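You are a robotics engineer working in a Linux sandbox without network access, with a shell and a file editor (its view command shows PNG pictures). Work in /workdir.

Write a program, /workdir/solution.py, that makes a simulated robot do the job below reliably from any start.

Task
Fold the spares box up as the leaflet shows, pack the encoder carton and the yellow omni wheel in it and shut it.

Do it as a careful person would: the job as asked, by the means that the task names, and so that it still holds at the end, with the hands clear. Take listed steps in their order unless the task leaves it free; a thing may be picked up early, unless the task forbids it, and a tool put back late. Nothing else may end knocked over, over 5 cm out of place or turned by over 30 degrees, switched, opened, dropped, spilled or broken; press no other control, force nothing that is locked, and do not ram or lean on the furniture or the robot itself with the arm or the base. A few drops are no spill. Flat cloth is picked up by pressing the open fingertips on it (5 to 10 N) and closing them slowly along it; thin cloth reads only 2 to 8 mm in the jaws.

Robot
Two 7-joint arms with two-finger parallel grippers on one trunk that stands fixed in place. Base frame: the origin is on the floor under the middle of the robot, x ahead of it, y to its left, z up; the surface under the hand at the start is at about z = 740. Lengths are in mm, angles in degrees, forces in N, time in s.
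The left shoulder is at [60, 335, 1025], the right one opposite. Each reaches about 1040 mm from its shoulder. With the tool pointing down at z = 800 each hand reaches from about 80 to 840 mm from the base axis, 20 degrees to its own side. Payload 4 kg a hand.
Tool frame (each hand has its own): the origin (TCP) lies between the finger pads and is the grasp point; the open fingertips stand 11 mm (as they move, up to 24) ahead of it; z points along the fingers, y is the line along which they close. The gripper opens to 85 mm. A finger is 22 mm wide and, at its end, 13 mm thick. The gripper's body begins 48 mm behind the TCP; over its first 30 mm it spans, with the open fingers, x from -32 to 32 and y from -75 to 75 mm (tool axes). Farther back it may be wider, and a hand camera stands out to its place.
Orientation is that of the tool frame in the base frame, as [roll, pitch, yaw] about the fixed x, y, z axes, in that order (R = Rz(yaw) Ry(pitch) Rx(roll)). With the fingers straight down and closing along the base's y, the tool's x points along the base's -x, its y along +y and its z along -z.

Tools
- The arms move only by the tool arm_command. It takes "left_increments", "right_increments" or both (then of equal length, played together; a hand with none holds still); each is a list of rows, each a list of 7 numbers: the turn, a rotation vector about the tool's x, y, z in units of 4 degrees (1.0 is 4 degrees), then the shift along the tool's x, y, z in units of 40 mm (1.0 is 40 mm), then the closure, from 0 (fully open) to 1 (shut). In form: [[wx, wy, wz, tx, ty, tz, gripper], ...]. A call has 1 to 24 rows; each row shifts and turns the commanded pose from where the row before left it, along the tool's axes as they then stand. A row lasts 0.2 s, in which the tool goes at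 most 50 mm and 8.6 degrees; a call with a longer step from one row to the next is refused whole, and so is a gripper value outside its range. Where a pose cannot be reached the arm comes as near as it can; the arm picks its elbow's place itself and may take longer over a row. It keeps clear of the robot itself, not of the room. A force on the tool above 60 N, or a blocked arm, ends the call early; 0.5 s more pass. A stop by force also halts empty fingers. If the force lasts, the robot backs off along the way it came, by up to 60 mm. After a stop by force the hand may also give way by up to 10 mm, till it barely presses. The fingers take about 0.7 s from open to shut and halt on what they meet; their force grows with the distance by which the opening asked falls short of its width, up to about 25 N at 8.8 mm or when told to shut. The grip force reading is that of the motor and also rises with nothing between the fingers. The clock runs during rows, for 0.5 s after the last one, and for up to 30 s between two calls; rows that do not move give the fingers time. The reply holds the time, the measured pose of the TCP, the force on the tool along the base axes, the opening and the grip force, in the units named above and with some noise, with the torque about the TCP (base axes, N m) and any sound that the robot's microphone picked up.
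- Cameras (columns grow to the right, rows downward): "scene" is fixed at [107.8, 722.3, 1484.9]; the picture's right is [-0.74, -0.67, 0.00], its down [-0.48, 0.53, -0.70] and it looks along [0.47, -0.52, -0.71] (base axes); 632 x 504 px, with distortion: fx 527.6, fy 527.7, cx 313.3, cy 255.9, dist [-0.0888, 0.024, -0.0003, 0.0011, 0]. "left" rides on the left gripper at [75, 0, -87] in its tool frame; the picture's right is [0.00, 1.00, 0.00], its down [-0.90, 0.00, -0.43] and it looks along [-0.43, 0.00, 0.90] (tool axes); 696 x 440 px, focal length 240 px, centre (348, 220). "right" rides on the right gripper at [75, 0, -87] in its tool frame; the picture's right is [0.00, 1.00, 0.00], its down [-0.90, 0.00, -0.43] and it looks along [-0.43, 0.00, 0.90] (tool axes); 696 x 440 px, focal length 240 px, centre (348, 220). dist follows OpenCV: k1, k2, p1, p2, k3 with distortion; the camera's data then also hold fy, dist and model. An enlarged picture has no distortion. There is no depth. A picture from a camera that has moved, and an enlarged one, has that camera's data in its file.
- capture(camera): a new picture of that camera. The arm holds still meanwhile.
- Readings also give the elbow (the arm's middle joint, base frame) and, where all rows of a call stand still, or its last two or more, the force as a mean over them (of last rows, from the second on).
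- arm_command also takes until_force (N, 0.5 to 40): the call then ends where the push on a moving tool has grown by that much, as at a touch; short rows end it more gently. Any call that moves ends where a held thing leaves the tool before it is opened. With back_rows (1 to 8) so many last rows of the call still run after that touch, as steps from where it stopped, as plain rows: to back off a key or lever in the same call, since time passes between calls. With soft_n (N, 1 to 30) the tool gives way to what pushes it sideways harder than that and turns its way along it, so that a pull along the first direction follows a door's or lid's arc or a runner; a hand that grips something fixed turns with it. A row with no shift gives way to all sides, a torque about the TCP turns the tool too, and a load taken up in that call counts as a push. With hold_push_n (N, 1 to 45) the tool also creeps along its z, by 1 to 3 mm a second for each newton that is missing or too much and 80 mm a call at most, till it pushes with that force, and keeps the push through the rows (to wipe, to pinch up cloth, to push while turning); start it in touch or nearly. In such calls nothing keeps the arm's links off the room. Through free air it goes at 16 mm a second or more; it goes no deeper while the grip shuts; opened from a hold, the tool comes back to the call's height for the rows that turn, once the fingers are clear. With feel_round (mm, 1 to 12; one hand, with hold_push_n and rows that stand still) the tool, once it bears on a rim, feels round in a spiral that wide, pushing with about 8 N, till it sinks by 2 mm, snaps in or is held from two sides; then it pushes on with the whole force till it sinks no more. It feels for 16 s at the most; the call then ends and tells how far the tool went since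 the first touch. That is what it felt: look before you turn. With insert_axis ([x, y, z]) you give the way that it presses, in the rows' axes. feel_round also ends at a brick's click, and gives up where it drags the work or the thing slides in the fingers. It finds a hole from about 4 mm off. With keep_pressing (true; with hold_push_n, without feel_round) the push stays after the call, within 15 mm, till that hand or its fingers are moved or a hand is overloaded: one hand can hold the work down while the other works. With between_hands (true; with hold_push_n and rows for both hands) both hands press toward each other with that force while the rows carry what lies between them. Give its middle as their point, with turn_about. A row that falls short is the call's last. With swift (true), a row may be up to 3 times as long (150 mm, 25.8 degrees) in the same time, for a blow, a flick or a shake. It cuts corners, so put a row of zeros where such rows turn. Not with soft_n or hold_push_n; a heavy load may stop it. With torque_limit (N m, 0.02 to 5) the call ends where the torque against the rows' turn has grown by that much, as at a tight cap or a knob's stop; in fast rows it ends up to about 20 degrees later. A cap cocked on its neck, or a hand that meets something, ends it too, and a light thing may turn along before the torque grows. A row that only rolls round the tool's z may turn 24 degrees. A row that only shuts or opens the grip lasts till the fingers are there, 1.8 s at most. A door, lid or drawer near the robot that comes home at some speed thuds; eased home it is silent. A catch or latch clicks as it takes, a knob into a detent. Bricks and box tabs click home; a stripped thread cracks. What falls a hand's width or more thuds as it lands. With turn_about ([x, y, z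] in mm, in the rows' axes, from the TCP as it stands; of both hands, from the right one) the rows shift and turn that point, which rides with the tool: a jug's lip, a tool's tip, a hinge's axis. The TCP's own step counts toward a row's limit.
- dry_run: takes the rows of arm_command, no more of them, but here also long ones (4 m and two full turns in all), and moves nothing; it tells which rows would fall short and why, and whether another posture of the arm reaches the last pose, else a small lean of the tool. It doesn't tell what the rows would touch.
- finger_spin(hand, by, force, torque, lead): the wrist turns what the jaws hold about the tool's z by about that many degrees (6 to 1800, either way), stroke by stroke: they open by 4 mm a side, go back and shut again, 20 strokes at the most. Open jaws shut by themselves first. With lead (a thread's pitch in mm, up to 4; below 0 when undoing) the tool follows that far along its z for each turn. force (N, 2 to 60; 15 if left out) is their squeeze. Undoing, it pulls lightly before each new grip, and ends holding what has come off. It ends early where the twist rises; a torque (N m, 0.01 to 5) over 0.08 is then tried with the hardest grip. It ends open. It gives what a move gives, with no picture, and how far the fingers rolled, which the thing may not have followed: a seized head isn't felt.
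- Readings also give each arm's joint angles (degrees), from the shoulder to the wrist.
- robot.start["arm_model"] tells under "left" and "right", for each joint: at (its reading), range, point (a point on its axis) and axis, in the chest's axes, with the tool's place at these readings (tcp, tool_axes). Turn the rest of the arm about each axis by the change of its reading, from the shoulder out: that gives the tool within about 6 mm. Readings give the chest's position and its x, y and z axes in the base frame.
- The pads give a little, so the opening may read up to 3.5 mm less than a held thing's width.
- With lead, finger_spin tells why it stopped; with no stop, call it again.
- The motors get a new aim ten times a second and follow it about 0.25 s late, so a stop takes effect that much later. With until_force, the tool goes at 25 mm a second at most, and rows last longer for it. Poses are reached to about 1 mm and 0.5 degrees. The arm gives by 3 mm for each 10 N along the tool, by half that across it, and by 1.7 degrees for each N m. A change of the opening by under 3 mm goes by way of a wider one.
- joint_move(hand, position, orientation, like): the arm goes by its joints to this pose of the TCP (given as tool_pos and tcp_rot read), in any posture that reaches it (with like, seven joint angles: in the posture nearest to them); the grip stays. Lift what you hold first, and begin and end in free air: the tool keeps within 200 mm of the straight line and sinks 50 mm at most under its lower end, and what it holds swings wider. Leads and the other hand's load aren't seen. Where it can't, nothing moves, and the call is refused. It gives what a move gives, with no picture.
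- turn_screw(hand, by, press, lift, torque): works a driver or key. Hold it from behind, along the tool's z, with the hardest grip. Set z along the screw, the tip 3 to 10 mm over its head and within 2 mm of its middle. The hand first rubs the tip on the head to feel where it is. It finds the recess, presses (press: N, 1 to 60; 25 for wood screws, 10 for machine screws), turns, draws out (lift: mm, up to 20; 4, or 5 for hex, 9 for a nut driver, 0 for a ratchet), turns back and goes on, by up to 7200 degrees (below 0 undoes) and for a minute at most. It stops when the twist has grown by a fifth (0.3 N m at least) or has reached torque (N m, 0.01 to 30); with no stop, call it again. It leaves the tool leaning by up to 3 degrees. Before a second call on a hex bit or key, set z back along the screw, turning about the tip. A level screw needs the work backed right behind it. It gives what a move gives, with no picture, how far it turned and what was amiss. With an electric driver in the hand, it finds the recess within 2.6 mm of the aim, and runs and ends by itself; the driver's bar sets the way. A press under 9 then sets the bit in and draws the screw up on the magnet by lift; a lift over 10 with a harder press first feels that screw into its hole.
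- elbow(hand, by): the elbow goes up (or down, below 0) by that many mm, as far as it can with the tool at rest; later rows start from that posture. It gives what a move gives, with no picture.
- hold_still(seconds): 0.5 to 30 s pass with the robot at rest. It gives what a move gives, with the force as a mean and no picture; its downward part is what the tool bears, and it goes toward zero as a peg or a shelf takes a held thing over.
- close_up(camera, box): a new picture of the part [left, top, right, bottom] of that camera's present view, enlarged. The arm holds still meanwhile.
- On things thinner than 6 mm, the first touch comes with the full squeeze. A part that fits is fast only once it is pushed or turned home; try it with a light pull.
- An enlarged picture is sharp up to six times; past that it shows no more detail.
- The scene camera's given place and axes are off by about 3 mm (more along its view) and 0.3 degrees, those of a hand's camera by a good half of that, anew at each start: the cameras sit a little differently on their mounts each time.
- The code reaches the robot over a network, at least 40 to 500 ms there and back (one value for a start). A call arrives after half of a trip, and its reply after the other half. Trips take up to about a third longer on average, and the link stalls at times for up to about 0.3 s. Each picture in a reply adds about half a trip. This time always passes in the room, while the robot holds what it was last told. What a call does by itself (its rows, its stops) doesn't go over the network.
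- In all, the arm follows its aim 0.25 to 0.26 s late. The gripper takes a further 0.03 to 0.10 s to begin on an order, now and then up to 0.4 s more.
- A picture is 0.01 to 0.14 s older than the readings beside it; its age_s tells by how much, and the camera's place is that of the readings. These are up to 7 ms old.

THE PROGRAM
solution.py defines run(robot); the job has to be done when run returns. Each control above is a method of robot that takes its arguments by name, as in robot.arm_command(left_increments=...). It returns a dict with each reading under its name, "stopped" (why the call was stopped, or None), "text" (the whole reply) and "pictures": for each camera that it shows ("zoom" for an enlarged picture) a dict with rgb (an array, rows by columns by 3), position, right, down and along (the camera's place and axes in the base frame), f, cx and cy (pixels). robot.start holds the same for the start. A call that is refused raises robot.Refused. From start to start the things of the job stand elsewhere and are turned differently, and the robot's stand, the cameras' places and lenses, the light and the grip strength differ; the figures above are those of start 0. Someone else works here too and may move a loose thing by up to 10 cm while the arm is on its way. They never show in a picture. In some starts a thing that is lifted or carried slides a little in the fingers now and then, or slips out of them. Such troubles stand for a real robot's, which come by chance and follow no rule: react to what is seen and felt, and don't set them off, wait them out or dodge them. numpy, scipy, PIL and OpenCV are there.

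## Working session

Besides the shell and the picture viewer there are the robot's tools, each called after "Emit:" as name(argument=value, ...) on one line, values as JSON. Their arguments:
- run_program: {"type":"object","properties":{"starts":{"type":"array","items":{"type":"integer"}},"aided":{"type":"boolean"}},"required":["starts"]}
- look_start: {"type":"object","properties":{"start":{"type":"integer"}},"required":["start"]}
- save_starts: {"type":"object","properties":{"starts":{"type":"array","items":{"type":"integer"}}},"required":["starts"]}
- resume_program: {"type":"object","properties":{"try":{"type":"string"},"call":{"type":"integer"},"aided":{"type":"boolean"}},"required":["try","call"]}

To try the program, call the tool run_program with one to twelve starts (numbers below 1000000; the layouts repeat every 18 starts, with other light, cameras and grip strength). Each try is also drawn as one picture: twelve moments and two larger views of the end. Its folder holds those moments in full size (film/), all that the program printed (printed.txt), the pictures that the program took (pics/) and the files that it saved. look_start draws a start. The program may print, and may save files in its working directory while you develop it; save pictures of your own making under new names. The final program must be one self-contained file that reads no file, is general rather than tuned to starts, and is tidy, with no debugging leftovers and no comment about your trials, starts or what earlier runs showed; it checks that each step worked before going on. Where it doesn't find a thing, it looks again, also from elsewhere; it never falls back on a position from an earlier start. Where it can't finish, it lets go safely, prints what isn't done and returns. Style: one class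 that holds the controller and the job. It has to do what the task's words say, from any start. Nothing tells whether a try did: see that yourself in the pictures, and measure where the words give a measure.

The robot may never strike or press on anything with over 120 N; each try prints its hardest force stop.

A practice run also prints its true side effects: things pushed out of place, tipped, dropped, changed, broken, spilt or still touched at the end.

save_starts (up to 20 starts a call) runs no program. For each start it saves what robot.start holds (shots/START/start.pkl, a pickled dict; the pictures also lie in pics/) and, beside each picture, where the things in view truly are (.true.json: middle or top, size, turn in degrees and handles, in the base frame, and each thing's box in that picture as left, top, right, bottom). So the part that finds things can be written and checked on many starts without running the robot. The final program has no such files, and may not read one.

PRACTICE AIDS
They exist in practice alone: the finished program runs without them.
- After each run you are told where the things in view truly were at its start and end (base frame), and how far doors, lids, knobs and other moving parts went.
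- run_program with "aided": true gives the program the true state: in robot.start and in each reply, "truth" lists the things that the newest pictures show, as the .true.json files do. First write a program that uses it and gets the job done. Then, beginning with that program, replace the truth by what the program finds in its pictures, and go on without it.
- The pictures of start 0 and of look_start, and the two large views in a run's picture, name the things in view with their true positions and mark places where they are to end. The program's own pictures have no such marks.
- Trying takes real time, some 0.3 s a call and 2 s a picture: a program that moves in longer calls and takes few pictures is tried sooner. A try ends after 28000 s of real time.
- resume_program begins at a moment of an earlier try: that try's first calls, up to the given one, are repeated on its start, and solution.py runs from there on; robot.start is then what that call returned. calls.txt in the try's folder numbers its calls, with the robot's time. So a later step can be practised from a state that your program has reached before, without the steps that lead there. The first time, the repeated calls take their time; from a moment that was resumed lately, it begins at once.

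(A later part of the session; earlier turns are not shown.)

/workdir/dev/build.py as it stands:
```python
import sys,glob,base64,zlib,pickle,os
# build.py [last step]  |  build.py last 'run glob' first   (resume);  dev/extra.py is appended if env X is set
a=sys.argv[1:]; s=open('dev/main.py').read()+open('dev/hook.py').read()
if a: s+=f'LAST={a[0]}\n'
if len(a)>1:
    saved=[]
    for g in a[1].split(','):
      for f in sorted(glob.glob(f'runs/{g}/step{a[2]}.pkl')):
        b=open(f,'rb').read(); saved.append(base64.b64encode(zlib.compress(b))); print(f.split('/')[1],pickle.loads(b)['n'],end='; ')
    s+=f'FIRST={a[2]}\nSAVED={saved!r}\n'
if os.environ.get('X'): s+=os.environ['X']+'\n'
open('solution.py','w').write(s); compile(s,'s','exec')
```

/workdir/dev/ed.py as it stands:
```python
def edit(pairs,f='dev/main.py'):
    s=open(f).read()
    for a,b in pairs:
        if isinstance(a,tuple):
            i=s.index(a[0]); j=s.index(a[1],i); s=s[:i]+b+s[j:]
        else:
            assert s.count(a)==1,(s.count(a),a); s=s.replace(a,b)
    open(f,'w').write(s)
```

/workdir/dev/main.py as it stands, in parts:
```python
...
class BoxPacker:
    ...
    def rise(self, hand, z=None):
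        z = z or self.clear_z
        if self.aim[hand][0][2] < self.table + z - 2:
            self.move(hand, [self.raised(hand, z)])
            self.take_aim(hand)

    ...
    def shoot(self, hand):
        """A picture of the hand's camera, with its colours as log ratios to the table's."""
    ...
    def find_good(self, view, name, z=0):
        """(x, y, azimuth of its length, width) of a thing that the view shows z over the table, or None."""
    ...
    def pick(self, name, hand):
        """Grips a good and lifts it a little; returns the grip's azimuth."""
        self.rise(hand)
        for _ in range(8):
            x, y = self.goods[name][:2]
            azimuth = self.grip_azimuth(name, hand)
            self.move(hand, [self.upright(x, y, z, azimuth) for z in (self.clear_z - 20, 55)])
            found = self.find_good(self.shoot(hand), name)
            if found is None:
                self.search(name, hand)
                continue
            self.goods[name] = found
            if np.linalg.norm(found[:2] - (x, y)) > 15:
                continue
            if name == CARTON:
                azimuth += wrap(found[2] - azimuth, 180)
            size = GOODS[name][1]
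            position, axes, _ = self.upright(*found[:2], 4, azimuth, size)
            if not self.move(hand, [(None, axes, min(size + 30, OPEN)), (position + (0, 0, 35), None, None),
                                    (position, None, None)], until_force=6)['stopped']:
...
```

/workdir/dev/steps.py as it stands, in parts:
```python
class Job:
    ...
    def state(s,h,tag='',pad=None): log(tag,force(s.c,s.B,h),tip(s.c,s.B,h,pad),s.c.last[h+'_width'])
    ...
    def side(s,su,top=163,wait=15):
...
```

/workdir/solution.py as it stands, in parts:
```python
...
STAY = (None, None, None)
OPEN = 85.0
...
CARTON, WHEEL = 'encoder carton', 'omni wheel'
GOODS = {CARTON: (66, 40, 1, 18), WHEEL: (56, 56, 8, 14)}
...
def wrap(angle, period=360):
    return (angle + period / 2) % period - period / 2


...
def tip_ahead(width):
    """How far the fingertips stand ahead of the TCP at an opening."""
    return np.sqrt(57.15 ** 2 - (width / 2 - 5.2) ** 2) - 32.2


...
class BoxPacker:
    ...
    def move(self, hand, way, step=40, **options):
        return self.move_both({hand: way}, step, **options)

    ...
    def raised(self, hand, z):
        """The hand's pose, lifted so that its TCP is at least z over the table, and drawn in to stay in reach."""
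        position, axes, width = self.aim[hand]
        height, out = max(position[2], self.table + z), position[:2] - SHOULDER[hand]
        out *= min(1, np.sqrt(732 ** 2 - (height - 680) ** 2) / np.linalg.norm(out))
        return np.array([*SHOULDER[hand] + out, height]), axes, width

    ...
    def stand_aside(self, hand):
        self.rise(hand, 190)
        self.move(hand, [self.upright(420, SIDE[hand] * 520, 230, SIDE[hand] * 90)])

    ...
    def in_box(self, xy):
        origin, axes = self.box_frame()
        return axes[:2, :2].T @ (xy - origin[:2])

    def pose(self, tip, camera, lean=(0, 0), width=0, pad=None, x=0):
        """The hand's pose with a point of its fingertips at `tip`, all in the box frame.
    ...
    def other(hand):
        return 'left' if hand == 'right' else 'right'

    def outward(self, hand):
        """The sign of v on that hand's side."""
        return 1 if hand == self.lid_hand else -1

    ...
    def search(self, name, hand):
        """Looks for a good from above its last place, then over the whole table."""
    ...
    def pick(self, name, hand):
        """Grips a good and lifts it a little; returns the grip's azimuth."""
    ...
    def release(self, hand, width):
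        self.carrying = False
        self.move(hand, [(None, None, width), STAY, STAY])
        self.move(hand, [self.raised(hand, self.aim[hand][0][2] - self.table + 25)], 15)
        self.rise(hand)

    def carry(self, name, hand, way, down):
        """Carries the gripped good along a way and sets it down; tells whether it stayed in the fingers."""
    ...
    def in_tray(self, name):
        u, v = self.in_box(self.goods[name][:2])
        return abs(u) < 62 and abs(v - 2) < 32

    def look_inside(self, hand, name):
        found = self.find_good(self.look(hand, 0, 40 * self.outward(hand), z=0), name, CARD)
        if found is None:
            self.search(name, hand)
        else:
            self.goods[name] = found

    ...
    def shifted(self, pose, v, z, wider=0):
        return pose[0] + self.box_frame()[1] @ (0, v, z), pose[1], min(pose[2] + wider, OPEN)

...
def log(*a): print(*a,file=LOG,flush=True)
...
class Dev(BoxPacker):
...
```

```bash
cd /workdir; cat > /tmp/e.py <<'E'
import sys; sys.path.insert(0,'dev')
from ed import edit
edit([
("        self.carrying = False\n        self.flip = 1\n","        self.carrying = self.dropped = False\n        self.flip = 1\n"),
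('''    def pick(self, name, hand):
        """Grips a good and lifts it a little; returns the grip's azimuth."""''',
'''    def pick(self, name, hand, play=30):
        """Grips a good with fingers that open `play` wider than it, lifts it a little and returns the azimuth."""'''),
("min(size + 30, OPEN)","min(size + play, OPEN)"),
("""                    if self.readings[hand + '_width'] > 12:
                        return azimuth
""","""                    if 12 < self.readings[hand + '_width'] < size + 6:
                        return azimuth
"""),
(("    def carry(self","    def set_aside"),
'''    def carry(self, name, hand, way, down):
        """Carries the gripped good along a way and sets it down; notes if it left the fingers before."""
        grip = self.readings[hand + '_width']
        self.dropped = True
        with suppress(Trouble):
            self.move(hand, way, 25)
            if self.readings[hand + '_width'] > 12:
                self.move(hand, [down], until_force=4)
                self.dropped = self.readings[hand + '_width'] < 12
        self.goods[name][:2] = self.aim[hand][0][:2]
        self.release(hand, min(grip + 6, OPEN))

'''),
(("    def pack(self, name, u, lean=0):","    def push_carton_aside"),
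'''    def lay_flat(self, hand, name):
        """Tips a good over that may have come to stand or lean at the front wall."""
        u, v = self.in_box(self.goods[name][:2])
        if abs(u) < 85 and abs(v + 52) < 42:
            sweep = [(-52 + out * np.sign(v + 52), z) for out, z in ((-28, 130), (-28, 55), (50, 55), (50, 130))]
            self.move(hand, [self.pose((u, *at), 90 * self.outward(hand)) for at in sweep], 15)
            self.look_inside(hand, name)

    def pack(self, name, u, lean=0):
        """Sets a good down in the tray at (u, 2); a lean along u keeps the knuckles off the side wall."""
        if name not in self.goods:
            self.search(name, self.front_hand)
        inside = self.in_tray(name)
        hand = self.front_hand if inside else 'left' if self.goods[name][1] > self.state['y'] else 'right'
        self.stand_aside(self.other(hand))
        self.pick(name, hand, 10 if inside else 30)
        v = self.in_box(self.goods[name][:2])[1]
        size, over = GOODS[name][1], 70 if v < 60 else 150
        stations = [(-125, over)] * int(v < -90) + [(2, over), (2, 58), (2, 6.5)]
        way = [self.pose((u, *at), 90 * self.outward(hand), (lean, 0), size)[:2] + (0,) for at in stations]
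        self.carry(name, hand, [self.raised(hand, over + tip_ahead(size))] + way[:-1], way[-1])
        self.look_inside(hand, name)
        if self.dropped:
            self.lay_flat(hand, name)
        return self.in_tray(name) and not self.dropped

    def carton_beyond(self, u):
        """Whether the carton was set down in the tray, along the sides and with its middle beyond u."""
        return (CARTON in self.goods and self.in_tray(CARTON) and not self.dropped
                and self.in_box(self.goods[CARTON][:2])[0] > u
                and abs(wrap(self.goods[CARTON][2] - self.state['heading'], 180)) < 30)

'''),
])
E
python3 /tmp/e.py; cat > dev/x_slip.py <<'E'
_rng=np.random.default_rng()
_left={CARTON:[(-66,-54),(-60,-50),(-35,0)],WHEEL:[(-62,-42),(-35,0)]}
def _carry(s,name,hand,way,down):
    if s.clear_z>150 and _left[name]:
        v=_rng.uniform(*_left[name].pop(0)); log('TROUBLE forced slip',s.n,name,round(v))
        at=s.in_box(way[-2][0][:2])[1]
        s.move(hand,way[:-3]+[s.shifted(way[-3],v-at,0)],25)
        s.carrying=False; s.move(hand,[(None,None,s.readings[hand+'_width']+8),STAY])
        s.dropped=True; s.goods[name][:2]=s.aim[hand][0][:2]; s.release(hand,s.aim[hand][2]); return
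    return BoxPacker.carry(s,name,hand,way,down)
Dev.carry=_carry
E
X="$(cat dev/x_slip.py)" python3 dev/build.py; python3 -c "import ast;ast.parse(open('solution.py').read())"
```

```text
(no output)
```

Emit:
run_program(starts=[66,69,70,71], aided=true)

```text
start 66: the program ran to its end; ended at 701 s after 367 calls; force stops 0; side effects: none; picture: runs/067_start66/film.png
truly, at the start (base frame, mm): spares box middle [390.0, -86.0, 741.0], turned -3.0 degrees; encoder carton middle [376.0, 287.0, 749.0], turned 90.0 degrees; spares box inside top [390.0, -84.0, 743.0], turned -3.0 degrees; yellow omni wheel middle [382.0, -317.0, 748.0], turned 135.0 degrees; orange ball middle [497.0, -328.0, 765.0], turned 92.0 degrees; ball dish middle [497.0, -328.0, 749.0], turned -91.0 degrees; spares box right lid wing middle [492.0, 67.0, 741.0], turned to 0.0 degrees (shut 90.0, open 0.0); spares box lid flap middle [401.0, 140.0, 741.0], turned to 0.0 degrees (shut 90.0, open 0.0); spares box lid middle [398.0, 69.0, 741.0], turned to -0.0 degrees (shut 90.0, open 0.0); spares box right front ear middle [491.0, -173.0, 741.0], turned to -0.0 degrees (shut 90.0, open 0.0); spares box right back ear middle [499.0, -11.0, 741.0], turned to 0.0 degrees (shut 90.0, open 0.0); spares box inner wall middle [383.0, -219.0, 741.0], turned to 0.0 degrees (shut 90.0, open 0.0); spares box wall top middle [384.0, -193.0, 741.0], turned to -0.0 degrees (shut 90.0, open 0.0); spares box back wall middle [394.0, -5.0, 741.0], turned to -0.0 degrees (shut 90.0, open 0.0); spares box front wall middle [386.0, -166.0, 741.0], turned to -0.0 degrees (shut 90.0, open 0.0); spares box left lid wing middle [304.0, 77.0, 741.0], turned to 0.0 degrees (shut 90.0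, open 0.0)
truly, at the end (base frame, mm): spares box middle [465.0, -20.0, 741.0], turned -2.0 degrees; encoder carton middle [516.0, -25.0, 752.0], turned 88.0 degrees; spares box inside top [465.0, -18.0, 743.0], turned -2.0 degrees; yellow omni wheel middle [444.0, -19.0, 751.0], turned 82.0 degrees; orange ball middle [497.0, -328.0, 765.0], turned 92.0 degrees; ball dish middle [497.0, -328.0, 749.0], turned -91.0 degrees
truly, parts that move: spares box right lid wing turns from 90 (shut) to 0 (open) degrees: 0 at the start, 0 to 166.4 on the way, 91.8 at the end; spares box lid flap turns from 90 (shut) to 0 (open) degrees: 0 at the start, 0 to 110.6 on the way, 86.1 at the end; spares box lid turns from 90 (shut) to 0 (open) degrees: -0 at the start, -0.3 to 93.6 on the way, 93.6 at the end; spares box right front ear turns from 90 (shut) to 0 (open) degrees: -0 at the start, -30 to 154.7 on the way, 89.6 at the end; spares box right back ear turns from 90 (shut) to 0 (open) degrees: 0 at the start, -30 to 155.3 on the way, 89.4 at the end; spares box inner wall turns from 90 (shut) to 0 (open) degrees: 0 at the start, -1.5 to 110.4 on the way, 97 at the end; spares box wall top turns from 90 (shut) to 0 (open) degrees: -0 at the start, -0 to 101.7 on the way, 82 at the end; spares box back wall turns from 90 (shut) to 0 (open) degrees: -0 at the start, -0.2 to 90.5 on the way, 87.4 at the end
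The box is folded, packed and shut.

start 69: the program ran to its end; ended at 764 s after 360 calls; force stops 0; side effects: none; picture: runs/067_start69/film.png
truly, at the start (base frame, mm): spares box middle [464.0, -99.0, 741.0], turned 180.0 degrees; encoder carton middle [416.0, 211.0, 749.0], turned 123.0 degrees; spares box inside top [464.0, -101.0, 743.0], turned 180.0 degrees; yellow omni wheel middle [292.0, -497.0, 748.0], turned 161.0 degrees; spares box inner wall middle [464.0, 34.0, 741.0], turned to 0.0 degrees (shut 90.0, open 0.0); spares box wall top middle [464.0, 8.0, 741.0], turned to -0.0 degrees (shut 90.0, open 0.0); spares box left front ear middle [569.0, -17.0, 741.0], turned to -0.0 degrees (shut 90.0, open 0.0); spares box front wall middle [464.0, -19.0, 741.0], turned to -0.0 degrees (shut 90.0, open 0.0); spares box left side middle [569.0, -99.0, 741.0], turned to -0.0 degrees (shut 90.0, open 0.0); spares box right front ear middle [359.0, -17.0, 741.0], turned to -0.0 degrees (shut 90.0, open 0.0); leaflet middle [787.0, -97.0, 873.0], turned -88.0 degrees; spares box right side middle [359.0, -99.0, 741.0], turned to -0.0 degrees (shut 90.0, open 0.0); spares box left back ear middle [569.0, -179.0, 741.0], turned to 0.0 degrees (shut 90.0, open 0.0); spares box back wall middle [464.0, -179.0, 741.0], turned to -0.0 degrees (shut 90.0, open 0.0); spares box right back ear middle [359.0, -179.0, 741.0], turned to 0.0 degrees (shut 90.0, open 0.0); spares box left lid wing middle [558.0, -257.0, 741.0], turned to 0.0 degrees (shut 90.0, open 0.0)
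truly, at the end (base frame, mm): orange ball middle [456.0, -405.0, 765.0], turned 106.0 degrees; ball dish middle [456.0, -405.0, 749.0], turned -77.0 degrees
truly, parts that move: spares box inner wall turns from 90 (shut) to 0 (open) degrees: 0 at the start, 0 to 109.9 on the way, 96.2 at the end; spares box wall top turns from 90 (shut) to 0 (open) degrees: -0 at the start, -0 to 101.1 on the way, 82.9 at the end; spares box left front ear turns from 90 (shut) to 0 (open) degrees: -0 at the start, -27.7 to 154.7 on the way, 89.6 at the end; spares box front wall turns from 90 (shut) to 0 (open) degrees: -0 at the start, -0.1 to 90.6 on the way, 89.4 at the end; spares box left side turns from 90 (shut) to 0 (open) degrees: -0 at the start, -0 to 146.1 on the way, 89.7 at the end; spares box right front ear turns from 90 (shut) to 0 (open) degrees: -0 at the start, -37 to 159.6 on the way, 89.6 at the end; spares box right side turns from 90 (shut) to 0 (open) degrees: -0 at the start, -0 to 148.8 on the way, 90 at the end; spares box left back ear turns from 90 (shut) to 0 (open) degrees: 0 at the start, -27.7 to 156.4 on the way, 89.4 at the end
The box is folded, packed and shut.

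start 70: the program ran to its end; ended at 704 s after 351 calls; force stops 0; side effects: none; picture: runs/067_start70/film.png
truly, at the start (base frame, mm): spares box middle [482.0, 30.0, 741.0], turned 9.0 degrees; encoder carton middle [577.0, 352.0, 749.0], turned -125.0 degrees; spares box inside top [482.0, 31.0, 743.0], turned 9.0 degrees; yellow omni wheel middle [664.0, -135.0, 748.0], turned -31.0 degrees; spares box inner wall middle [502.0, -102.0, 741.0], turned to 0.0 degrees (shut 90.0, open 0.0); spares box wall top middle [498.0, -76.0, 741.0], turned to -0.0 degrees (shut 90.0, open 0.0); spares box front wall middle [494.0, -50.0, 741.0], turned to -0.0 degrees (shut 90.0, open 0.0); spares box right front ear middle [599.0, -36.0, 741.0], turned to -0.0 degrees (shut 90.0, open 0.0); spares box left front ear middle [391.0, -67.0, 741.0], turned to -0.0 degrees (shut 90.0, open 0.0); spares box right side middle [586.0, 46.0, 741.0], turned to -0.0 degrees (shut 90.0, open 0.0); spares box lid flap middle [448.0, 253.0, 741.0], turned to 0.0 degrees (shut 90.0, open 0.0); spares box left side middle [378.0, 14.0, 741.0], turned to -0.0 degrees (shut 90.0, open 0.0); orange ball middle [670.0, -280.0, 765.0], turned 106.0 degrees; spares box right lid wing middle [551.0, 200.0, 741.0], turned to 0.0 degrees (shut 90.0, open 0.0); spares box back wall middle [470.0, 109.0, 741.0], turned to -0.0 degrees (shut 90.0, open 0.0); ball dish middle [670.0, -280.0, 749.0], turned -77.0 degrees
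truly, at the end (base frame, mm): spares box middle [502.0, 13.0, 741.0], turned -2.0 degrees; encoder carton middle [552.0, 15.0, 752.0], turned 88.0 degrees; spares box inside top [502.0, 15.0, 743.0], turned -2.0 degrees; yellow omni wheel middle [482.0, 16.0, 751.0], turned -60.0 degrees; orange ball middle [670.0, -280.0, 765.0], turned 106.0 degrees; ball dish middle [670.0, -280.0, 749.0], turned -77.0 degrees
truly, parts that move: spares box inner wall turns from 90 (shut) to 0 (open) degrees: 0 at the start, -0.9 to 109.8 on the way, 97.9 at the end; spares box wall top turns from 90 (shut) to 0 (open) degrees: -0 at the start, -0 to 101.8 on the way, 81.1 at the end; spares box front wall turns from 90 (shut) to 0 (open) degrees: -0 at the start, -0.1 to 90.6 on the way, 89.5 at the end; spares box right front ear turns from 90 (shut) to 0 (open) degrees: -0 at the start, -26.4 to 154.6 on the way, 89.6 at the end; spares box left front ear turns from 90 (shut) to 0 (open) degrees: -0 at the start, -44.3 to 158.6 on the way, 89.6 at the end; spares box right side turns from 90 (shut) to 0 (open) degrees: -0 at the start, -0 to 145.7 on the way, 89.4 at the end; spares box lid flap turns from 90 (shut) to 0 (open) degrees: 0 at the start, 0 to 109.3 on the way, 85.4 at the end; spares box left side turns from 90 (shut) to 0 (open) degrees: -0 at the start, -0 to 150.7 on the way, 90 at the end
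The box is folded, packed and shut.

start 71: the program ran to its end; ended at 713 s after 364 calls; force stops 0; side effects: none; picture: runs/067_start71/film.png
truly, at the start (base frame, mm): spares box middle [351.0, -14.0, 741.0], turned -28.0 degrees; encoder carton middle [327.0, 329.0, 749.0], turned 38.0 degrees; spares box inside top [352.0, -13.0, 743.0], turned -28.0 degrees; yellow omni wheel middle [371.0, -307.0, 748.0], turned -48.0 degrees; spares box lid flap middle [456.0, 185.0, 741.0], turned to 0.0 degrees (shut 90.0, open 0.0); spares box right lid wing middle [508.0, 82.0, 741.0], turned to 0.0 degrees (shut 90.0, open 0.0); spares box lid middle [423.0, 123.0, 741.0], turned to -0.0 degrees (shut 90.0, open 0.0); spares box left lid wing middle [342.0, 169.0, 741.0], turned to 0.0 degrees (shut 90.0, open 0.0); spares box back wall middle [388.0, 57.0, 741.0], turned to -0.0 degrees (shut 90.0, open 0.0); spares box right back ear middle [481.0, 7.0, 741.0], turned to 0.0 degrees (shut 90.0, open 0.0); spares box right front ear middle [406.0, -136.0, 741.0], turned to -0.0 degrees (shut 90.0, open 0.0); orange ball middle [609.0, -372.0, 765.0], turned 87.0 degrees; spares box right side middle [444.0, -63.0, 741.0], turned to -0.0 degrees (shut 90.0, open 0.0); spares box left back ear middle [295.0, 105.0, 741.0], turned to 0.0 degrees (shut 90.0, open 0.0); ball dish middle [609.0, -372.0, 749.0], turned -96.0 degrees; leaflet middle [766.0, 4.0, 873.0], turned -90.0 degrees
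truly, at the end (base frame, mm): spares box middle [467.0, -5.0, 741.0], turned -1.0 degrees; encoder carton middle [519.0, -7.0, 752.0], turned -91.0 degrees; spares box inside top [467.0, -3.0, 743.0], turned -1.0 degrees; yellow omni wheel middle [447.0, -4.0, 751.0], turned -49.0 degrees; orange ball middle [609.0, -372.0, 765.0], turned 87.0 degrees; ball dish middle [609.0, -372.0, 749.0], turned -96.0 degrees; duct tape middle [780.0, 450.0, 764.0], turned -90.0 degrees; sticky notes middle [790.0, -550.0, 745.0], turned -76.0 degrees
truly, parts that move: spares box lid flap turns from 90 (shut) to 0 (open) degrees: 0 at the start, 0 to 107.3 on the way, 86.5 at the end; spares box right lid wing turns from 90 (shut) to 0 (open) degrees: 0 at the start, 0 to 167.3 on the way, 92 at the end; spares box lid turns from 90 (shut) to 0 (open) degrees: -0 at the start, -0.2 to 93.2 on the way, 93.2 at the end; spares box left lid wing turns from 90 (shut) to 0 (open) degrees: 0 at the start, 0 to 166.7 on the way, 96.6 at the end; spares box back wall turns from 90 (shut) to 0 (open) degrees: -0 at the start, -0.2 to 90.5 on the way, 87.4 at the end; spares box right back ear turns from 90 (shut) to 0 (open) degrees: 0 at the start, -27.9 to 155.5 on the way, 89.4 at the end; spares box right front ear turns from 90 (shut) to 0 (open) degrees: -0 at the start, -27.9 to 155.6 on the way, 89.6 at the end; spares box right side turns from 90 (shut) to 0 (open) degrees: -0 at the start, -0 to 146.6 on the way, 89.2 at the end
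The box is folded, packed and shut.
```

```bash
cd /workdir; cp dev/main.py dev/main_067.py; for s in 66 69 70 71; do echo "## $s"; sed -n '/step 6/,/step 8/p' runs/067_start$s/log.txt | grep -vE "as much as|look 0.0|RETRY|==" | sed -E 's/TROUBLE forced slip [0-9]+ (.).* (\S+)$/| SLIP\1\2/; s/^[0-9]+ (.)[a-z]+ [a-z]+ .*, (7[0-9]+)\.0\], [-0-9.]+\) (.*)/\1\3z\2/; s/ +/ /g' | tr '\n' ' '; echo; done; python3 dev/sum.py 067 | grep -E "shut |RETRY [^p]"
```

```text
## 66
e[-145.7 -219. ]z749 | SLIPe-55 eFalsez749 eFalsez749 e[ 26.4 -183.8]z749 | SLIPe-55 eFalsez749 eFalsez749 e[ 28.8 -182.4]z749 | SLIPe-15 eFalsez749 e[ 28.3 -124.3]z749 e[ 28.3 -124.3]z749 e[ 27.9 -141.5]z749 e[ 28.8 -141.3]z749 e[25.1 0.3]z752 e[50.9 -1.4]z752 o[ -70.7 -303.2]z748 | SLIPo-46 oFalsez748 oFalsez748 o[ -19.4 -173.8]z748 | SLIPo-14 oFalsez748 oFalsez748 o[ -30.7 -142.7]z748 o[-20.7 1.3]z751 
## 69
e[ -79.3 -241.6]z749 | SLIPe-65 eFalsez749 eFalsez749 e[ 26.1 -192.5]z749 | SLIPe-50 eFalsez749 eFalsez749 e[ 27.5 -173.9]z749 | SLIPe-28 eFalsez749 e[ 29.7 -136.2]z749 e[ 29.7 -136.2]z749 e[ 28.6 -157.6]z749 e[ 28.7 -157.4]z749 e[27.6 5.1]z752 e[50.7 6.5]z752 o[-179.2 -197.6]z748 | SLIPo-58 oFalsez748 oFalsez748 o[ -31.4 -184.7]z748 | SLIPo-20 oFalsez748 oFalsez748 o[ -27.9 -157.8]z748 o[-19.8 2.4]z751 
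## 70
e[ -74.7 -262.7]z749 | SLIPe-60 eFalsez749 eFalsez749 e[ 27.4 -186.6]z749 | SLIPe-53 eFalsez749 eFalsez749 e[ 29.2 -181. ]z749 | SLIPe-8 eFalsez749 e[ 29.6 -122.3]z749 e[ 29.6 -122.3]z749 e[ 28.6 -135.4]z749 e[25.7 4. ]z752 e[49.7 4.4]z752 o[ 166. -149.9]z748 | SLIPo-59 oFalsez748 oFalsez748 o[ -15.5 -183.5]z748 | SLIPo-11 oFalsez748 o[ -41.7 -128.1]z748 o[ -41.7 -128.1]z748 o[ -41.5 -139.3]z748 o[-20.2 4.2]z751 
## 71
e[-164. -213.9]z749 | SLIPe-57 eFalsez749 eFalsez749 e[ 28.5 -183.5]z749 | SLIPe-52 eFalsez749 eFalsez749 e[ 29. -179.7]z749 | SLIPe-4 eFalsez749 e[ 26.4 -118.8]z749 e[ 26.4 -118.8]z749 e[ 62.7 -208.6]z749 e[ 62.3 -215. ]z749 e[28. 1.4]z752 e[51.2 0.7]z752 o[ -93.5 -311.4]z748 | SLIPo-60 oFalsez748 oFalsez748 o[ -22.8 -186.5]z748 | SLIPo-29 oFalsez748 oFalsez748 o[ -23.7 -156. ]z748 o[-20.7 4.2]z751 
    RETRY crease_front () 1
    362 shut True 91 {'back': 87.4, 'lid': 93.6, 'flap': 86.1}
    355 shut True 93 {'back': 87.5, 'lid': 95.6, 'flap': 84.1}
    RETRY crease_front () 1
    346 shut True 91 {'back': 87.4, 'lid': 94.2, 'flap': 85.4}
    359 shut True 91 {'back': 87.4, 'lid': 93.2, 'flap': 86.5}
```

```bash
cd /workdir; sed -i 's/way\[:-3\]+\[s.shifted(way\[-3\]/way[:-2]+[s.shifted(way[-2]/; s/CARTON:\[(-66,-54),(-60,-50),(-35,0)\]/CARTON:[(-85,-54),(-60,-48),(-35,0)]/' dev/x_slip.py; X="$(cat dev/x_slip.py)" python3 dev/build.py; grep -c "way\[:-2\]+" solution.py
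cat > dev/slips.sh <<'E'
for d in runs/$1_*; do echo "## $d"; sed -n '/step 6/,/step 8/p' $d/log.txt | grep -vE "as much as|look 0.0|RETRY|==" | sed -E 's/TROUBLE forced slip [0-9]+ (.).* (\S+)$/| SLIP\1\2/; s/^[0-9]+ (.)[a-z]+ [a-z]+ .*, (7[0-9]+)\.0\], [-0-9.]+\) (.*)/\1\3z\2/; s/ +/ /g; s/\.[0-9]//g' | tr '\n' ' '; echo; done
E
```

```text
1
```

Emit:
run_program(starts=[66,69,70,71], aided=true)

```text
start 66: the program ran to its end; ended at 655 s after 333 calls; force stops 0; side effects: none; picture: runs/068_start66/film.png
truly, at the start (base frame, mm): spares box middle [390.0, -86.0, 741.0], turned -3.0 degrees; encoder carton middle [376.0, 287.0, 749.0], turned 90.0 degrees; spares box inside top [390.0, -84.0, 743.0], turned -3.0 degrees; yellow omni wheel middle [382.0, -317.0, 748.0], turned 135.0 degrees; orange ball middle [497.0, -328.0, 765.0], turned 92.0 degrees; ball dish middle [497.0, -328.0, 749.0], turned -91.0 degrees; spares box right lid wing middle [492.0, 67.0, 741.0], turned to 0.0 degrees (shut 90.0, open 0.0); spares box lid flap middle [401.0, 140.0, 741.0], turned to 0.0 degrees (shut 90.0, open 0.0); spares box lid middle [398.0, 69.0, 741.0], turned to -0.0 degrees (shut 90.0, open 0.0); spares box right front ear middle [491.0, -173.0, 741.0], turned to -0.0 degrees (shut 90.0, open 0.0); spares box right back ear middle [499.0, -11.0, 741.0], turned to 0.0 degrees (shut 90.0, open 0.0); spares box inner wall middle [383.0, -219.0, 741.0], turned to 0.0 degrees (shut 90.0, open 0.0); spares box wall top middle [384.0, -193.0, 741.0], turned to -0.0 degrees (shut 90.0, open 0.0); spares box back wall middle [394.0, -5.0, 741.0], turned to -0.0 degrees (shut 90.0, open 0.0); spares box front wall middle [386.0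, -166.0, 741.0], turned to -0.0 degrees (shut 90.0, open 0.0); spares box left lid wing middle [304.0, 77.0, 741.0], turned to 0.0 degrees (shut 90.0, open 0.0)
truly, at the end (base frame, mm): spares box middle [452.0, -24.0, 741.0], turned -2.0 degrees; spares box inside top [452.0, -22.0, 743.0], turned -2.0 degrees; orange ball middle [497.0, -328.0, 765.0], turned 92.0 degrees; ball dish middle [497.0, -328.0, 749.0], turned -91.0 degrees
truly, parts that move: spares box right lid wing turns from 90 (shut) to 0 (open) degrees: 0 at the start, 0 to 167.4 on the way, 92.3 at the end; spares box lid flap turns from 90 (shut) to 0 (open) degrees: 0 at the start, 0 to 115.6 on the way, 86.3 at the end; spares box lid turns from 90 (shut) to 0 (open) degrees: -0 at the start, -0.2 to 93.3 on the way, 93.3 at the end; spares box right front ear turns from 90 (shut) to 0 (open) degrees: -0 at the start, -30.9 to 153.7 on the way, 89.6 at the end; spares box right back ear turns from 90 (shut) to 0 (open) degrees: 0 at the start, -30.9 to 153.8 on the way, 89.4 at the end; spares box inner wall turns from 90 (shut) to 0 (open) degrees: 0 at the start, 0 to 109.2 on the way, 97.1 at the end; spares box wall top turns from 90 (shut) to 0 (open) degrees: -0 at the start, -0 to 99.5 on the way, 81.9 at the end; spares box back wall turns from 90 (shut) to 0 (open) degrees: -0 at the start, -0.2 to 90.5 on the way, 87.4 at the end
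The box is folded, packed and shut.

start 69: the program ran to its end; ended at 1148 s after 595 calls; force stops 0; side effects: none; picture: runs/068_start69/film.png
truly, at the start (base frame, mm): spares box middle [464.0, -99.0, 741.0], turned 180.0 degrees; encoder carton middle [416.0, 211.0, 749.0], turned 123.0 degrees; spares box inside top [464.0, -101.0, 743.0], turned 180.0 degrees; yellow omni wheel middle [292.0, -497.0, 748.0], turned 161.0 degrees; spares box inner wall middle [464.0, 34.0, 741.0], turned to 0.0 degrees (shut 90.0, open 0.0); spares box wall top middle [464.0, 8.0, 741.0], turned to -0.0 degrees (shut 90.0, open 0.0); spares box left front ear middle [569.0, -17.0, 741.0], turned to -0.0 degrees (shut 90.0, open 0.0); spares box front wall middle [464.0, -19.0, 741.0], turned to -0.0 degrees (shut 90.0, open 0.0); spares box left side middle [569.0, -99.0, 741.0], turned to -0.0 degrees (shut 90.0, open 0.0); spares box right front ear middle [359.0, -17.0, 741.0], turned to -0.0 degrees (shut 90.0, open 0.0); leaflet middle [787.0, -97.0, 873.0], turned -88.0 degrees; spares box right side middle [359.0, -99.0, 741.0], turned to -0.0 degrees (shut 90.0, open 0.0); spares box left back ear middle [569.0, -179.0, 741.0], turned to 0.0 degrees (shut 90.0, open 0.0); spares box back wall middle [464.0, -179.0, 741.0], turned to -0.0 degrees (shut 90.0, open 0.0); spares box right back ear middle [359.0, -179.0, 741.0], turned to 0.0 degrees (shut 90.0, open 0.0); spares box left lid wing middle [558.0, -257.0, 741.0], turned to 0.0 degrees (shut 90.0, open 0.0)
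truly, at the end (base frame, mm): spares box middle [486.0, -45.0, 741.0], turned 178.0 degrees; encoder carton middle [535.0, -43.0, 752.0], turned 87.0 degrees; spares box inside top [485.0, -47.0, 743.0], turned 178.0 degrees; yellow omni wheel middle [462.0, -13.0, 768.0], turned 176.0 degrees; orange ball middle [456.0, -405.0, 765.0], turned 106.0 degrees; ball dish middle [456.0, -405.0, 749.0], turned -77.0 degrees; spares box lid flap middle [478.0, -225.0, 848.0], turned to 47.9 degrees (shut 90.0, open 0.0); spares box right lid wing middle [405.0, -171.0, 813.0], turned to 97.3 degrees (shut 90.0, open 0.0); spares box lid middle [480.0, -182.0, 798.0], turned to 2.4 degrees (shut 90.0, open 0.0); spares box left lid wing middle [556.0, -178.0, 813.0], turned to 93.5 degrees (shut 90.0, open 0.0)
truly, parts that move: spares box inner wall turns from 90 (shut) to 0 (open) degrees: 0 at the start, -0.3 to 109.7 on the way, 95.2 at the end; spares box wall top turns from 90 (shut) to 0 (open) degrees: -0 at the start, -0 to 102.1 on the way, 83.9 at the end; spares box left front ear turns from 90 (shut) to 0 (open) degrees: -0 at the start, -27.3 to 155.2 on the way, 89.6 at the end; spares box front wall turns from 90 (shut) to 0 (open) degrees: -0 at the start, -0.1 to 90.6 on the way, 89.4 at the end; spares box left side turns from 90 (shut) to 0 (open) degrees: -0 at the start, -0 to 146 on the way, 89.7 at the end; spares box right front ear turns from 90 (shut) to 0 (open) degrees: -0 at the start, -42.9 to 159.8 on the way, 89.6 at the end; spares box right side turns from 90 (shut) to 0 (open) degrees: -0 at the start, -0 to 150.3 on the way, 90 at the end; spares box left back ear turns from 90 (shut) to 0 (open) degrees: 0 at the start, -27.2 to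 153.7 on the way, 84.8 at the end
Stopped: the omni wheel cannot be picked up. Not done: packing the wheel, shutting the box.

start 70: the program ran to its end; ended at 732 s after 407 calls; force stops 0; side effects: none; picture: runs/068_start70/film.png
truly, at the start (base frame, mm): spares box middle [482.0, 30.0, 741.0], turned 9.0 degrees; encoder carton middle [577.0, 352.0, 749.0], turned -125.0 degrees; spares box inside top [482.0, 31.0, 743.0], turned 9.0 degrees; yellow omni wheel middle [664.0, -135.0, 748.0], turned -31.0 degrees; spares box inner wall middle [502.0, -102.0, 741.0], turned to 0.0 degrees (shut 90.0, open 0.0); spares box wall top middle [498.0, -76.0, 741.0], turned to -0.0 degrees (shut 90.0, open 0.0); spares box front wall middle [494.0, -50.0, 741.0], turned to -0.0 degrees (shut 90.0, open 0.0); spares box right front ear middle [599.0, -36.0, 741.0], turned to -0.0 degrees (shut 90.0, open 0.0); spares box left front ear middle [391.0, -67.0, 741.0], turned to -0.0 degrees (shut 90.0, open 0.0); spares box right side middle [586.0, 46.0, 741.0], turned to -0.0 degrees (shut 90.0, open 0.0); spares box lid flap middle [448.0, 253.0, 741.0], turned to 0.0 degrees (shut 90.0, open 0.0); spares box left side middle [378.0, 14.0, 741.0], turned to -0.0 degrees (shut 90.0, open 0.0); orange ball middle [670.0, -280.0, 765.0], turned 106.0 degrees; spares box right lid wing middle [551.0, 200.0, 741.0], turned to 0.0 degrees (shut 90.0, open 0.0); spares box back wall middle [470.0, 109.0, 741.0], turned to -0.0 degrees (shut 90.0, open 0.0); ball dish middle [670.0, -280.0, 749.0], turned -77.0 degrees
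truly, at the end (base frame, mm): spares box middle [497.0, 19.0, 741.0], turned 1.0 degrees; encoder carton middle [548.0, 16.0, 752.0], turned 91.0 degrees; spares box inside top [497.0, 21.0, 743.0], turned 1.0 degrees; yellow omni wheel middle [467.0, -7.0, 764.0], turned 50.0 degrees; spares box lid flap middle [494.0, 205.0, 841.0], turned to 47.2 degrees (shut 90.0, open 0.0); spares box left lid wing middle [420.0, 151.0, 810.0], turned to 96.8 degrees (shut 90.0, open 0.0); orange ball middle [670.0, -280.0, 765.0], turned 106.0 degrees; spares box lid middle [495.0, 159.0, 795.0], turned to 0.2 degrees (shut 90.0, open 0.0); ball dish middle [670.0, -280.0, 749.0], turned -77.0 degrees; spares box right lid wing middle [571.0, 153.0, 810.0], turned to 91.7 degrees (shut 90.0, open 0.0)
truly, parts that move: spares box inner wall turns from 90 (shut) to 0 (open) degrees: 0 at the start, 0 to 109.1 on the way, 95.4 at the end; spares box wall top turns from 90 (shut) to 0 (open) degrees: -0 at the start, -0 to 107.8 on the way, 83.7 at the end; spares box front wall turns from 90 (shut) to 0 (open) degrees: -0 at the start, -0.1 to 90.6 on the way, 89.4 at the end; spares box right front ear turns from 90 (shut) to 0 (open) degrees: -0 at the start, -27.4 to 152.8 on the way, 89.6 at the end; spares box left front ear turns from 90 (shut) to 0 (open) degrees: -0 at the start, -47.4 to 158.5 on the way, 89.6 at the end; spares box right side turns from 90 (shut) to 0 (open) degrees: -0 at the start, -0 to 146 on the way, 89.1 at the end; spares box lid flap turns from 90 (shut) to 0 (open) degrees: 0 at the start, 0 to 96.7 on the way, 47.2 at the end; spares box left side turns from 90 (shut) to 0 (open) degrees: -0 at the start, -0 to 151.5 on the way, 91 at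 the end
Stopped: the omni wheel cannot be picked up. Not done: packing the wheel, shutting the box.

start 71: the program ran to its end; ended at 665 s after 332 calls; force stops 0; side effects: none; picture: runs/068_start71/film.png
truly, at the start (base frame, mm): spares box middle [351.0, -14.0, 741.0], turned -28.0 degrees; encoder carton middle [327.0, 329.0, 749.0], turned 38.0 degrees; spares box inside top [352.0, -13.0, 743.0], turned -28.0 degrees; yellow omni wheel middle [371.0, -307.0, 748.0], turned -48.0 degrees; spares box lid flap middle [456.0, 185.0, 741.0], turned to 0.0 degrees (shut 90.0, open 0.0); spares box right lid wing middle [508.0, 82.0, 741.0], turned to 0.0 degrees (shut 90.0, open 0.0); spares box lid middle [423.0, 123.0, 741.0], turned to -0.0 degrees (shut 90.0, open 0.0); spares box left lid wing middle [342.0, 169.0, 741.0], turned to 0.0 degrees (shut 90.0, open 0.0); spares box back wall middle [388.0, 57.0, 741.0], turned to -0.0 degrees (shut 90.0, open 0.0); spares box right back ear middle [481.0, 7.0, 741.0], turned to 0.0 degrees (shut 90.0, open 0.0); spares box right front ear middle [406.0, -136.0, 741.0], turned to -0.0 degrees (shut 90.0, open 0.0); orange ball middle [609.0, -372.0, 765.0], turned 87.0 degrees; spares box right side middle [444.0, -63.0, 741.0], turned to -0.0 degrees (shut 90.0, open 0.0); spares box left back ear middle [295.0, 105.0, 741.0], turned to 0.0 degrees (shut 90.0, open 0.0); ball dish middle [609.0, -372.0, 749.0], turned -96.0 degrees; leaflet middle [766.0, 4.0, 873.0], turned -90.0 degrees
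truly, at the end (base frame, mm): spares box middle [470.0, 5.0, 741.0], turned -1.0 degrees; encoder carton middle [519.0, -6.0, 752.0], turned -91.0 degrees; spares box inside top [470.0, 6.0, 743.0], turned -1.0 degrees; yellow omni wheel middle [441.0, 2.0, 751.0], turned 44.0 degrees; orange ball middle [609.0, -372.0, 765.0], turned 87.0 degrees; ball dish middle [609.0, -372.0, 749.0], turned -96.0 degrees; duct tape middle [780.0, 450.0, 764.0], turned -90.0 degrees; sticky notes middle [790.0, -550.0, 745.0], turned -76.0 degrees
truly, parts that move: spares box lid flap turns from 90 (shut) to 0 (open) degrees: 0 at the start, 0 to 108.8 on the way, 85.2 at the end; spares box right lid wing turns from 90 (shut) to 0 (open) degrees: 0 at the start, 0 to 165.8 on the way, 91.4 at the end; spares box lid turns from 90 (shut) to 0 (open) degrees: -0 at the start, -0.2 to 94.5 on the way, 94.5 at the end; spares box left lid wing turns from 90 (shut) to 0 (open) degrees: 0 at the start, 0 to 165.2 on the way, 95.7 at the end; spares box back wall turns from 90 (shut) to 0 (open) degrees: -0 at the start, -0.2 to 90.5 on the way, 87.5 at the end; spares box right back ear turns from 90 (shut) to 0 (open) degrees: 0 at the start, -27.9 to 156.1 on the way, 89.4 at the end; spares box right front ear turns from 90 (shut) to 0 (open) degrees: -0 at the start, -27.9 to 155.9 on the way, 89.6 at the end; spares box right side turns from 90 (shut) to 0 (open) degrees: -0 at the start, -0 to 146.5 on the way, 90 at the end
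The box is folded, packed and shut.
```

```bash
cd /workdir; sh dev/slips.sh 068 | cut -c1-1000
```

```text
## runs/068_start66
e[ -95. -201]z749 e[ -95 -201]z749 | SLIPe-69 e[ 24 -106. ]z749 e[ 24 -125]z749 e[ 25 -125]z749 | SLIPe-59 e[ 46 -107]z749 e[ 50 -119]z749 | SLIPe-11 e[ 23 -13]z752 e[ 23 -12]z752 e[24 -4]z752 e[25 -7]z752 e[30 -2]z752 e[50 -2]z752 o[ -68. -301]z748 | SLIPo-45 o[-24 -9]z751 o[-25 -6]z751 | SLIPo-17 o[-37 -20]z751 o[-36 -21]z751 o[-36 -12]z751 o[-15 -3]z751 
## runs/068_start69
e[ -78 -250]z749 | SLIPe-78 e[ 25 -83]z772 e[ 20 -91]z749 e[ 21. -93]z749 | SLIPe-59 e[ 24 -100]z749 e[ 24 -114]z749 | SLIPe-27 e[ 26 -26]z774 e[ 23 -14]z752 e[23 -4]z752 e[30 -6. ]z752 e[49 -5]z752 o[-177 -204]z748 | SLIPo-51 o[-24. -6]z751 o[-23 -4]z751 | SLIPo-30 o[-27. -32]z768 o[-27 -36]z768 oFalsez768 oFalsez768 oFalsez768 oFalsez768 oFalsez768 oFalsez768 oFalsez768 oFalsez768 oFalsez768 oFalsez768 oFalsez768 oFalsez768 oFalsez768 oFalsez768 oFalsez768 oFalsez768 TROUBLE 388 pack the omni wheel cannot be picked up oFalsez768 oFalsez768 oFalsez768 oFalsez768 oFalsez768 oFalsez768 oFalsez768 oFalsez768 oFalsez768 oFalsez768 oFalsez768 oFalsez768 oFalsez768 oFalsez768 oFalsez768 oFalsez768 TROUBLE 488 pack the omni wheel cannot be picked up oFalsez768 oFalsez768 oFalsez768 oFalsez768 oFalsez768 oFalsez768 oFalsez768 oFalsez768 oFalsez768 oFalsez768 oFalsez768 oFalsez768 oFalsez768 oFalsez768 oFalsez768 oFalsez768 TROUBLE 588 pack the omni wheel cannot be picked up cpu 5607815038 
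## runs/068_start70
e[ -74 -264]z749 | SLIPe-81 e[ 30 -89]z769 e[ 26 -89]z749 e[ 26 -93]z749 | SLIPe-51 eFalsez749 e[ 26 -122]z749 e[ 26 -122]z749 e[ 25 -134]z749 | SLIPe-33 e[ 34 -26]z774 e[34. 32]z772 e[29 43]z772 e[29 -3]z752 e[50 -4]z752 o[ 170 -156]z748 | SLIPo-43 o[-17. -10]z751 o[-16 -10]z751 o[-16 -7]z751 | SLIPo-23 o[-32 -28]z764 o[-32 -28]z764 oFalsez764 o[-34 -24]z764 o[-34 -24]z764 oFalsez764 o[-30 -25]z764 o[-30 -25]z764 oFalsez764 o[-33. -24]z764 o[-33. -24]z764 oFalsez764 o[-31 -23]z764 o[-31 -23]z764 oFalsez764 o[-29 -24]z764 o[-29 -24]z764 oFalsez764 o[-31. -25]z764 o[-31. -25]z764 oFalsez764 o[-31 -25]z764 o[-31 -25]z764 oFalsez764 o[-30. -24]z764 o[-30. -24]z764 TROUBLE 328 pack the omni wheel cannot be picked up oFalsez764 o[-30 -25]z764 o[-30 -25]z764 oFalsez764 o[-34 -23]z764 o[-34 -23]z764 oFalsez764 o[-31 -26. ]z764 o[-31 -26. ]z764 oFalsez764 o[-30 -24]z764 o[-30 -24]z764 oFalsez764 o[-32 -24]z764 o[-32 -24]z764 oFalsez764 o[-28 -25]z764 o[-28 -25]z764 oFalsez764 o[-31 -24]z764 o[
## runs/068_start71
e[-170 -209]z749 | SLIPe-71 eFalsez749 e[ 27 -122]z749 e[ 27 -122]z749 e[ 27 -135]z749 | SLIPe-49 e[27 15]z752 e[27 17]z752 | SLIPe-18 e[ 43 -18]z771 e[ 39. -13]z752 e[39 -4]z752 e[26 -6]z752 e[49 -6]z752 o[ -92 -313]z748 | SLIPo-57 oFalsez748 oFalsez748 o[ -15 -155]z748 | SLIPo-6 o[-22 -6]z751 o[-23 -5]z751 o[-29. -0]z751 
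```

```bash
cd /workdir; cat > /tmp/e.py <<'E'
import sys; sys.path.insert(0,'dev')
from ed import edit
edit([
('''    def pick(self, name, hand, play=30):
        """Grips a good with fingers that open `play` wider than it, lifts it a little and returns the azimuth."""
        self.rise(hand)
        for _ in range(8):
''','''    def pick(self, name, hand, inside=False):
        """Grips a good, lifts it a little and returns the azimuth; inside the tray it only shows from above."""
        self.rise(hand)
        for _ in range(8):
            if inside:
                self.look_inside(hand, name)
'''),
("""            found = self.find_good(self.shoot(hand), name)
            if found is None:
                self.search(name, hand)
                continue
""","""            found = self.goods[name] if inside else self.find_good(self.shoot(hand), name)
            if found is None:
                self.search(name, hand)
                continue
"""),
("""            if not self.move(hand, [(None, axes, min(size + play, OPEN)), (position + (0, 0, 35), None, None),
                                    (position, None, None)], until_force=6)['stopped']:
""","""            way = [(None, axes, min(size + (12 if inside else 30), OPEN)), (position + (0, 0, 35), None, None),
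                   (position, None, None)]
            if not self.move(hand, way, until_force=6)['stopped']:
"""),
("self.pick(name, hand, 10 if inside else 30)","self.pick(name, hand, inside)"),
])
E
python3 /tmp/e.py; sed -i 's/^_left=.*/_left={CARTON:[(-35,0)],WHEEL:[(-32,-22),(-32,-22),(-36,-15)]}/' dev/x_slip.py; X="$(cat dev/x_slip.py)" python3 dev/build.py; python3 -c "import ast;ast.parse(open('solution.py').read())"; sed -n '/def pick/,/def release/p' dev/main.py
```

```text
    def pick(self, name, hand, inside=False):
        """Grips a good, lifts it a little and returns the azimuth; inside the tray it only shows from above."""
        self.rise(hand)
        for _ in range(8):
            if inside:
                self.look_inside(hand, name)
            x, y = self.goods[name][:2]
            azimuth = self.grip_azimuth(name, hand)
            self.move(hand, [self.upright(x, y, z, azimuth) for z in (self.clear_z - 20, 55)])
            found = self.goods[name] if inside else self.find_good(self.shoot(hand), name)
            if found is None:
                self.search(name, hand)
                continue
            self.goods[name] = found
            if np.linalg.norm(found[:2] - (x, y)) > 15:
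                continue
            if name == CARTON:
                azimuth += wrap(found[2] - azimuth, 180)
            size = GOODS[name][1]
            position, axes, _ = self.upright(*found[:2], 4, azimuth, size)
            way = [(None, axes, min(size + (12 if inside else 30), OPEN)), (position + (0, 0, 35), None, None),
                   (position, None, None)]
            if not self.move(hand, way, until_force=6)['stopped']:
                self.move(hand, [(position, axes, 0)] + [STAY] * 4)
                self.carrying = True
                try:
                    self.move(hand, [(position + (0, 0, 15), axes, 0), STAY], 10)
                    if 12 < self.readings[hand + '_width'] < size + 6:
                        return azimuth
                except Trouble:
                    pass
            self.release(hand, OPEN)
        raise Trouble(f'the {name} cannot be picked up')

    def release(self, hand, width):
```

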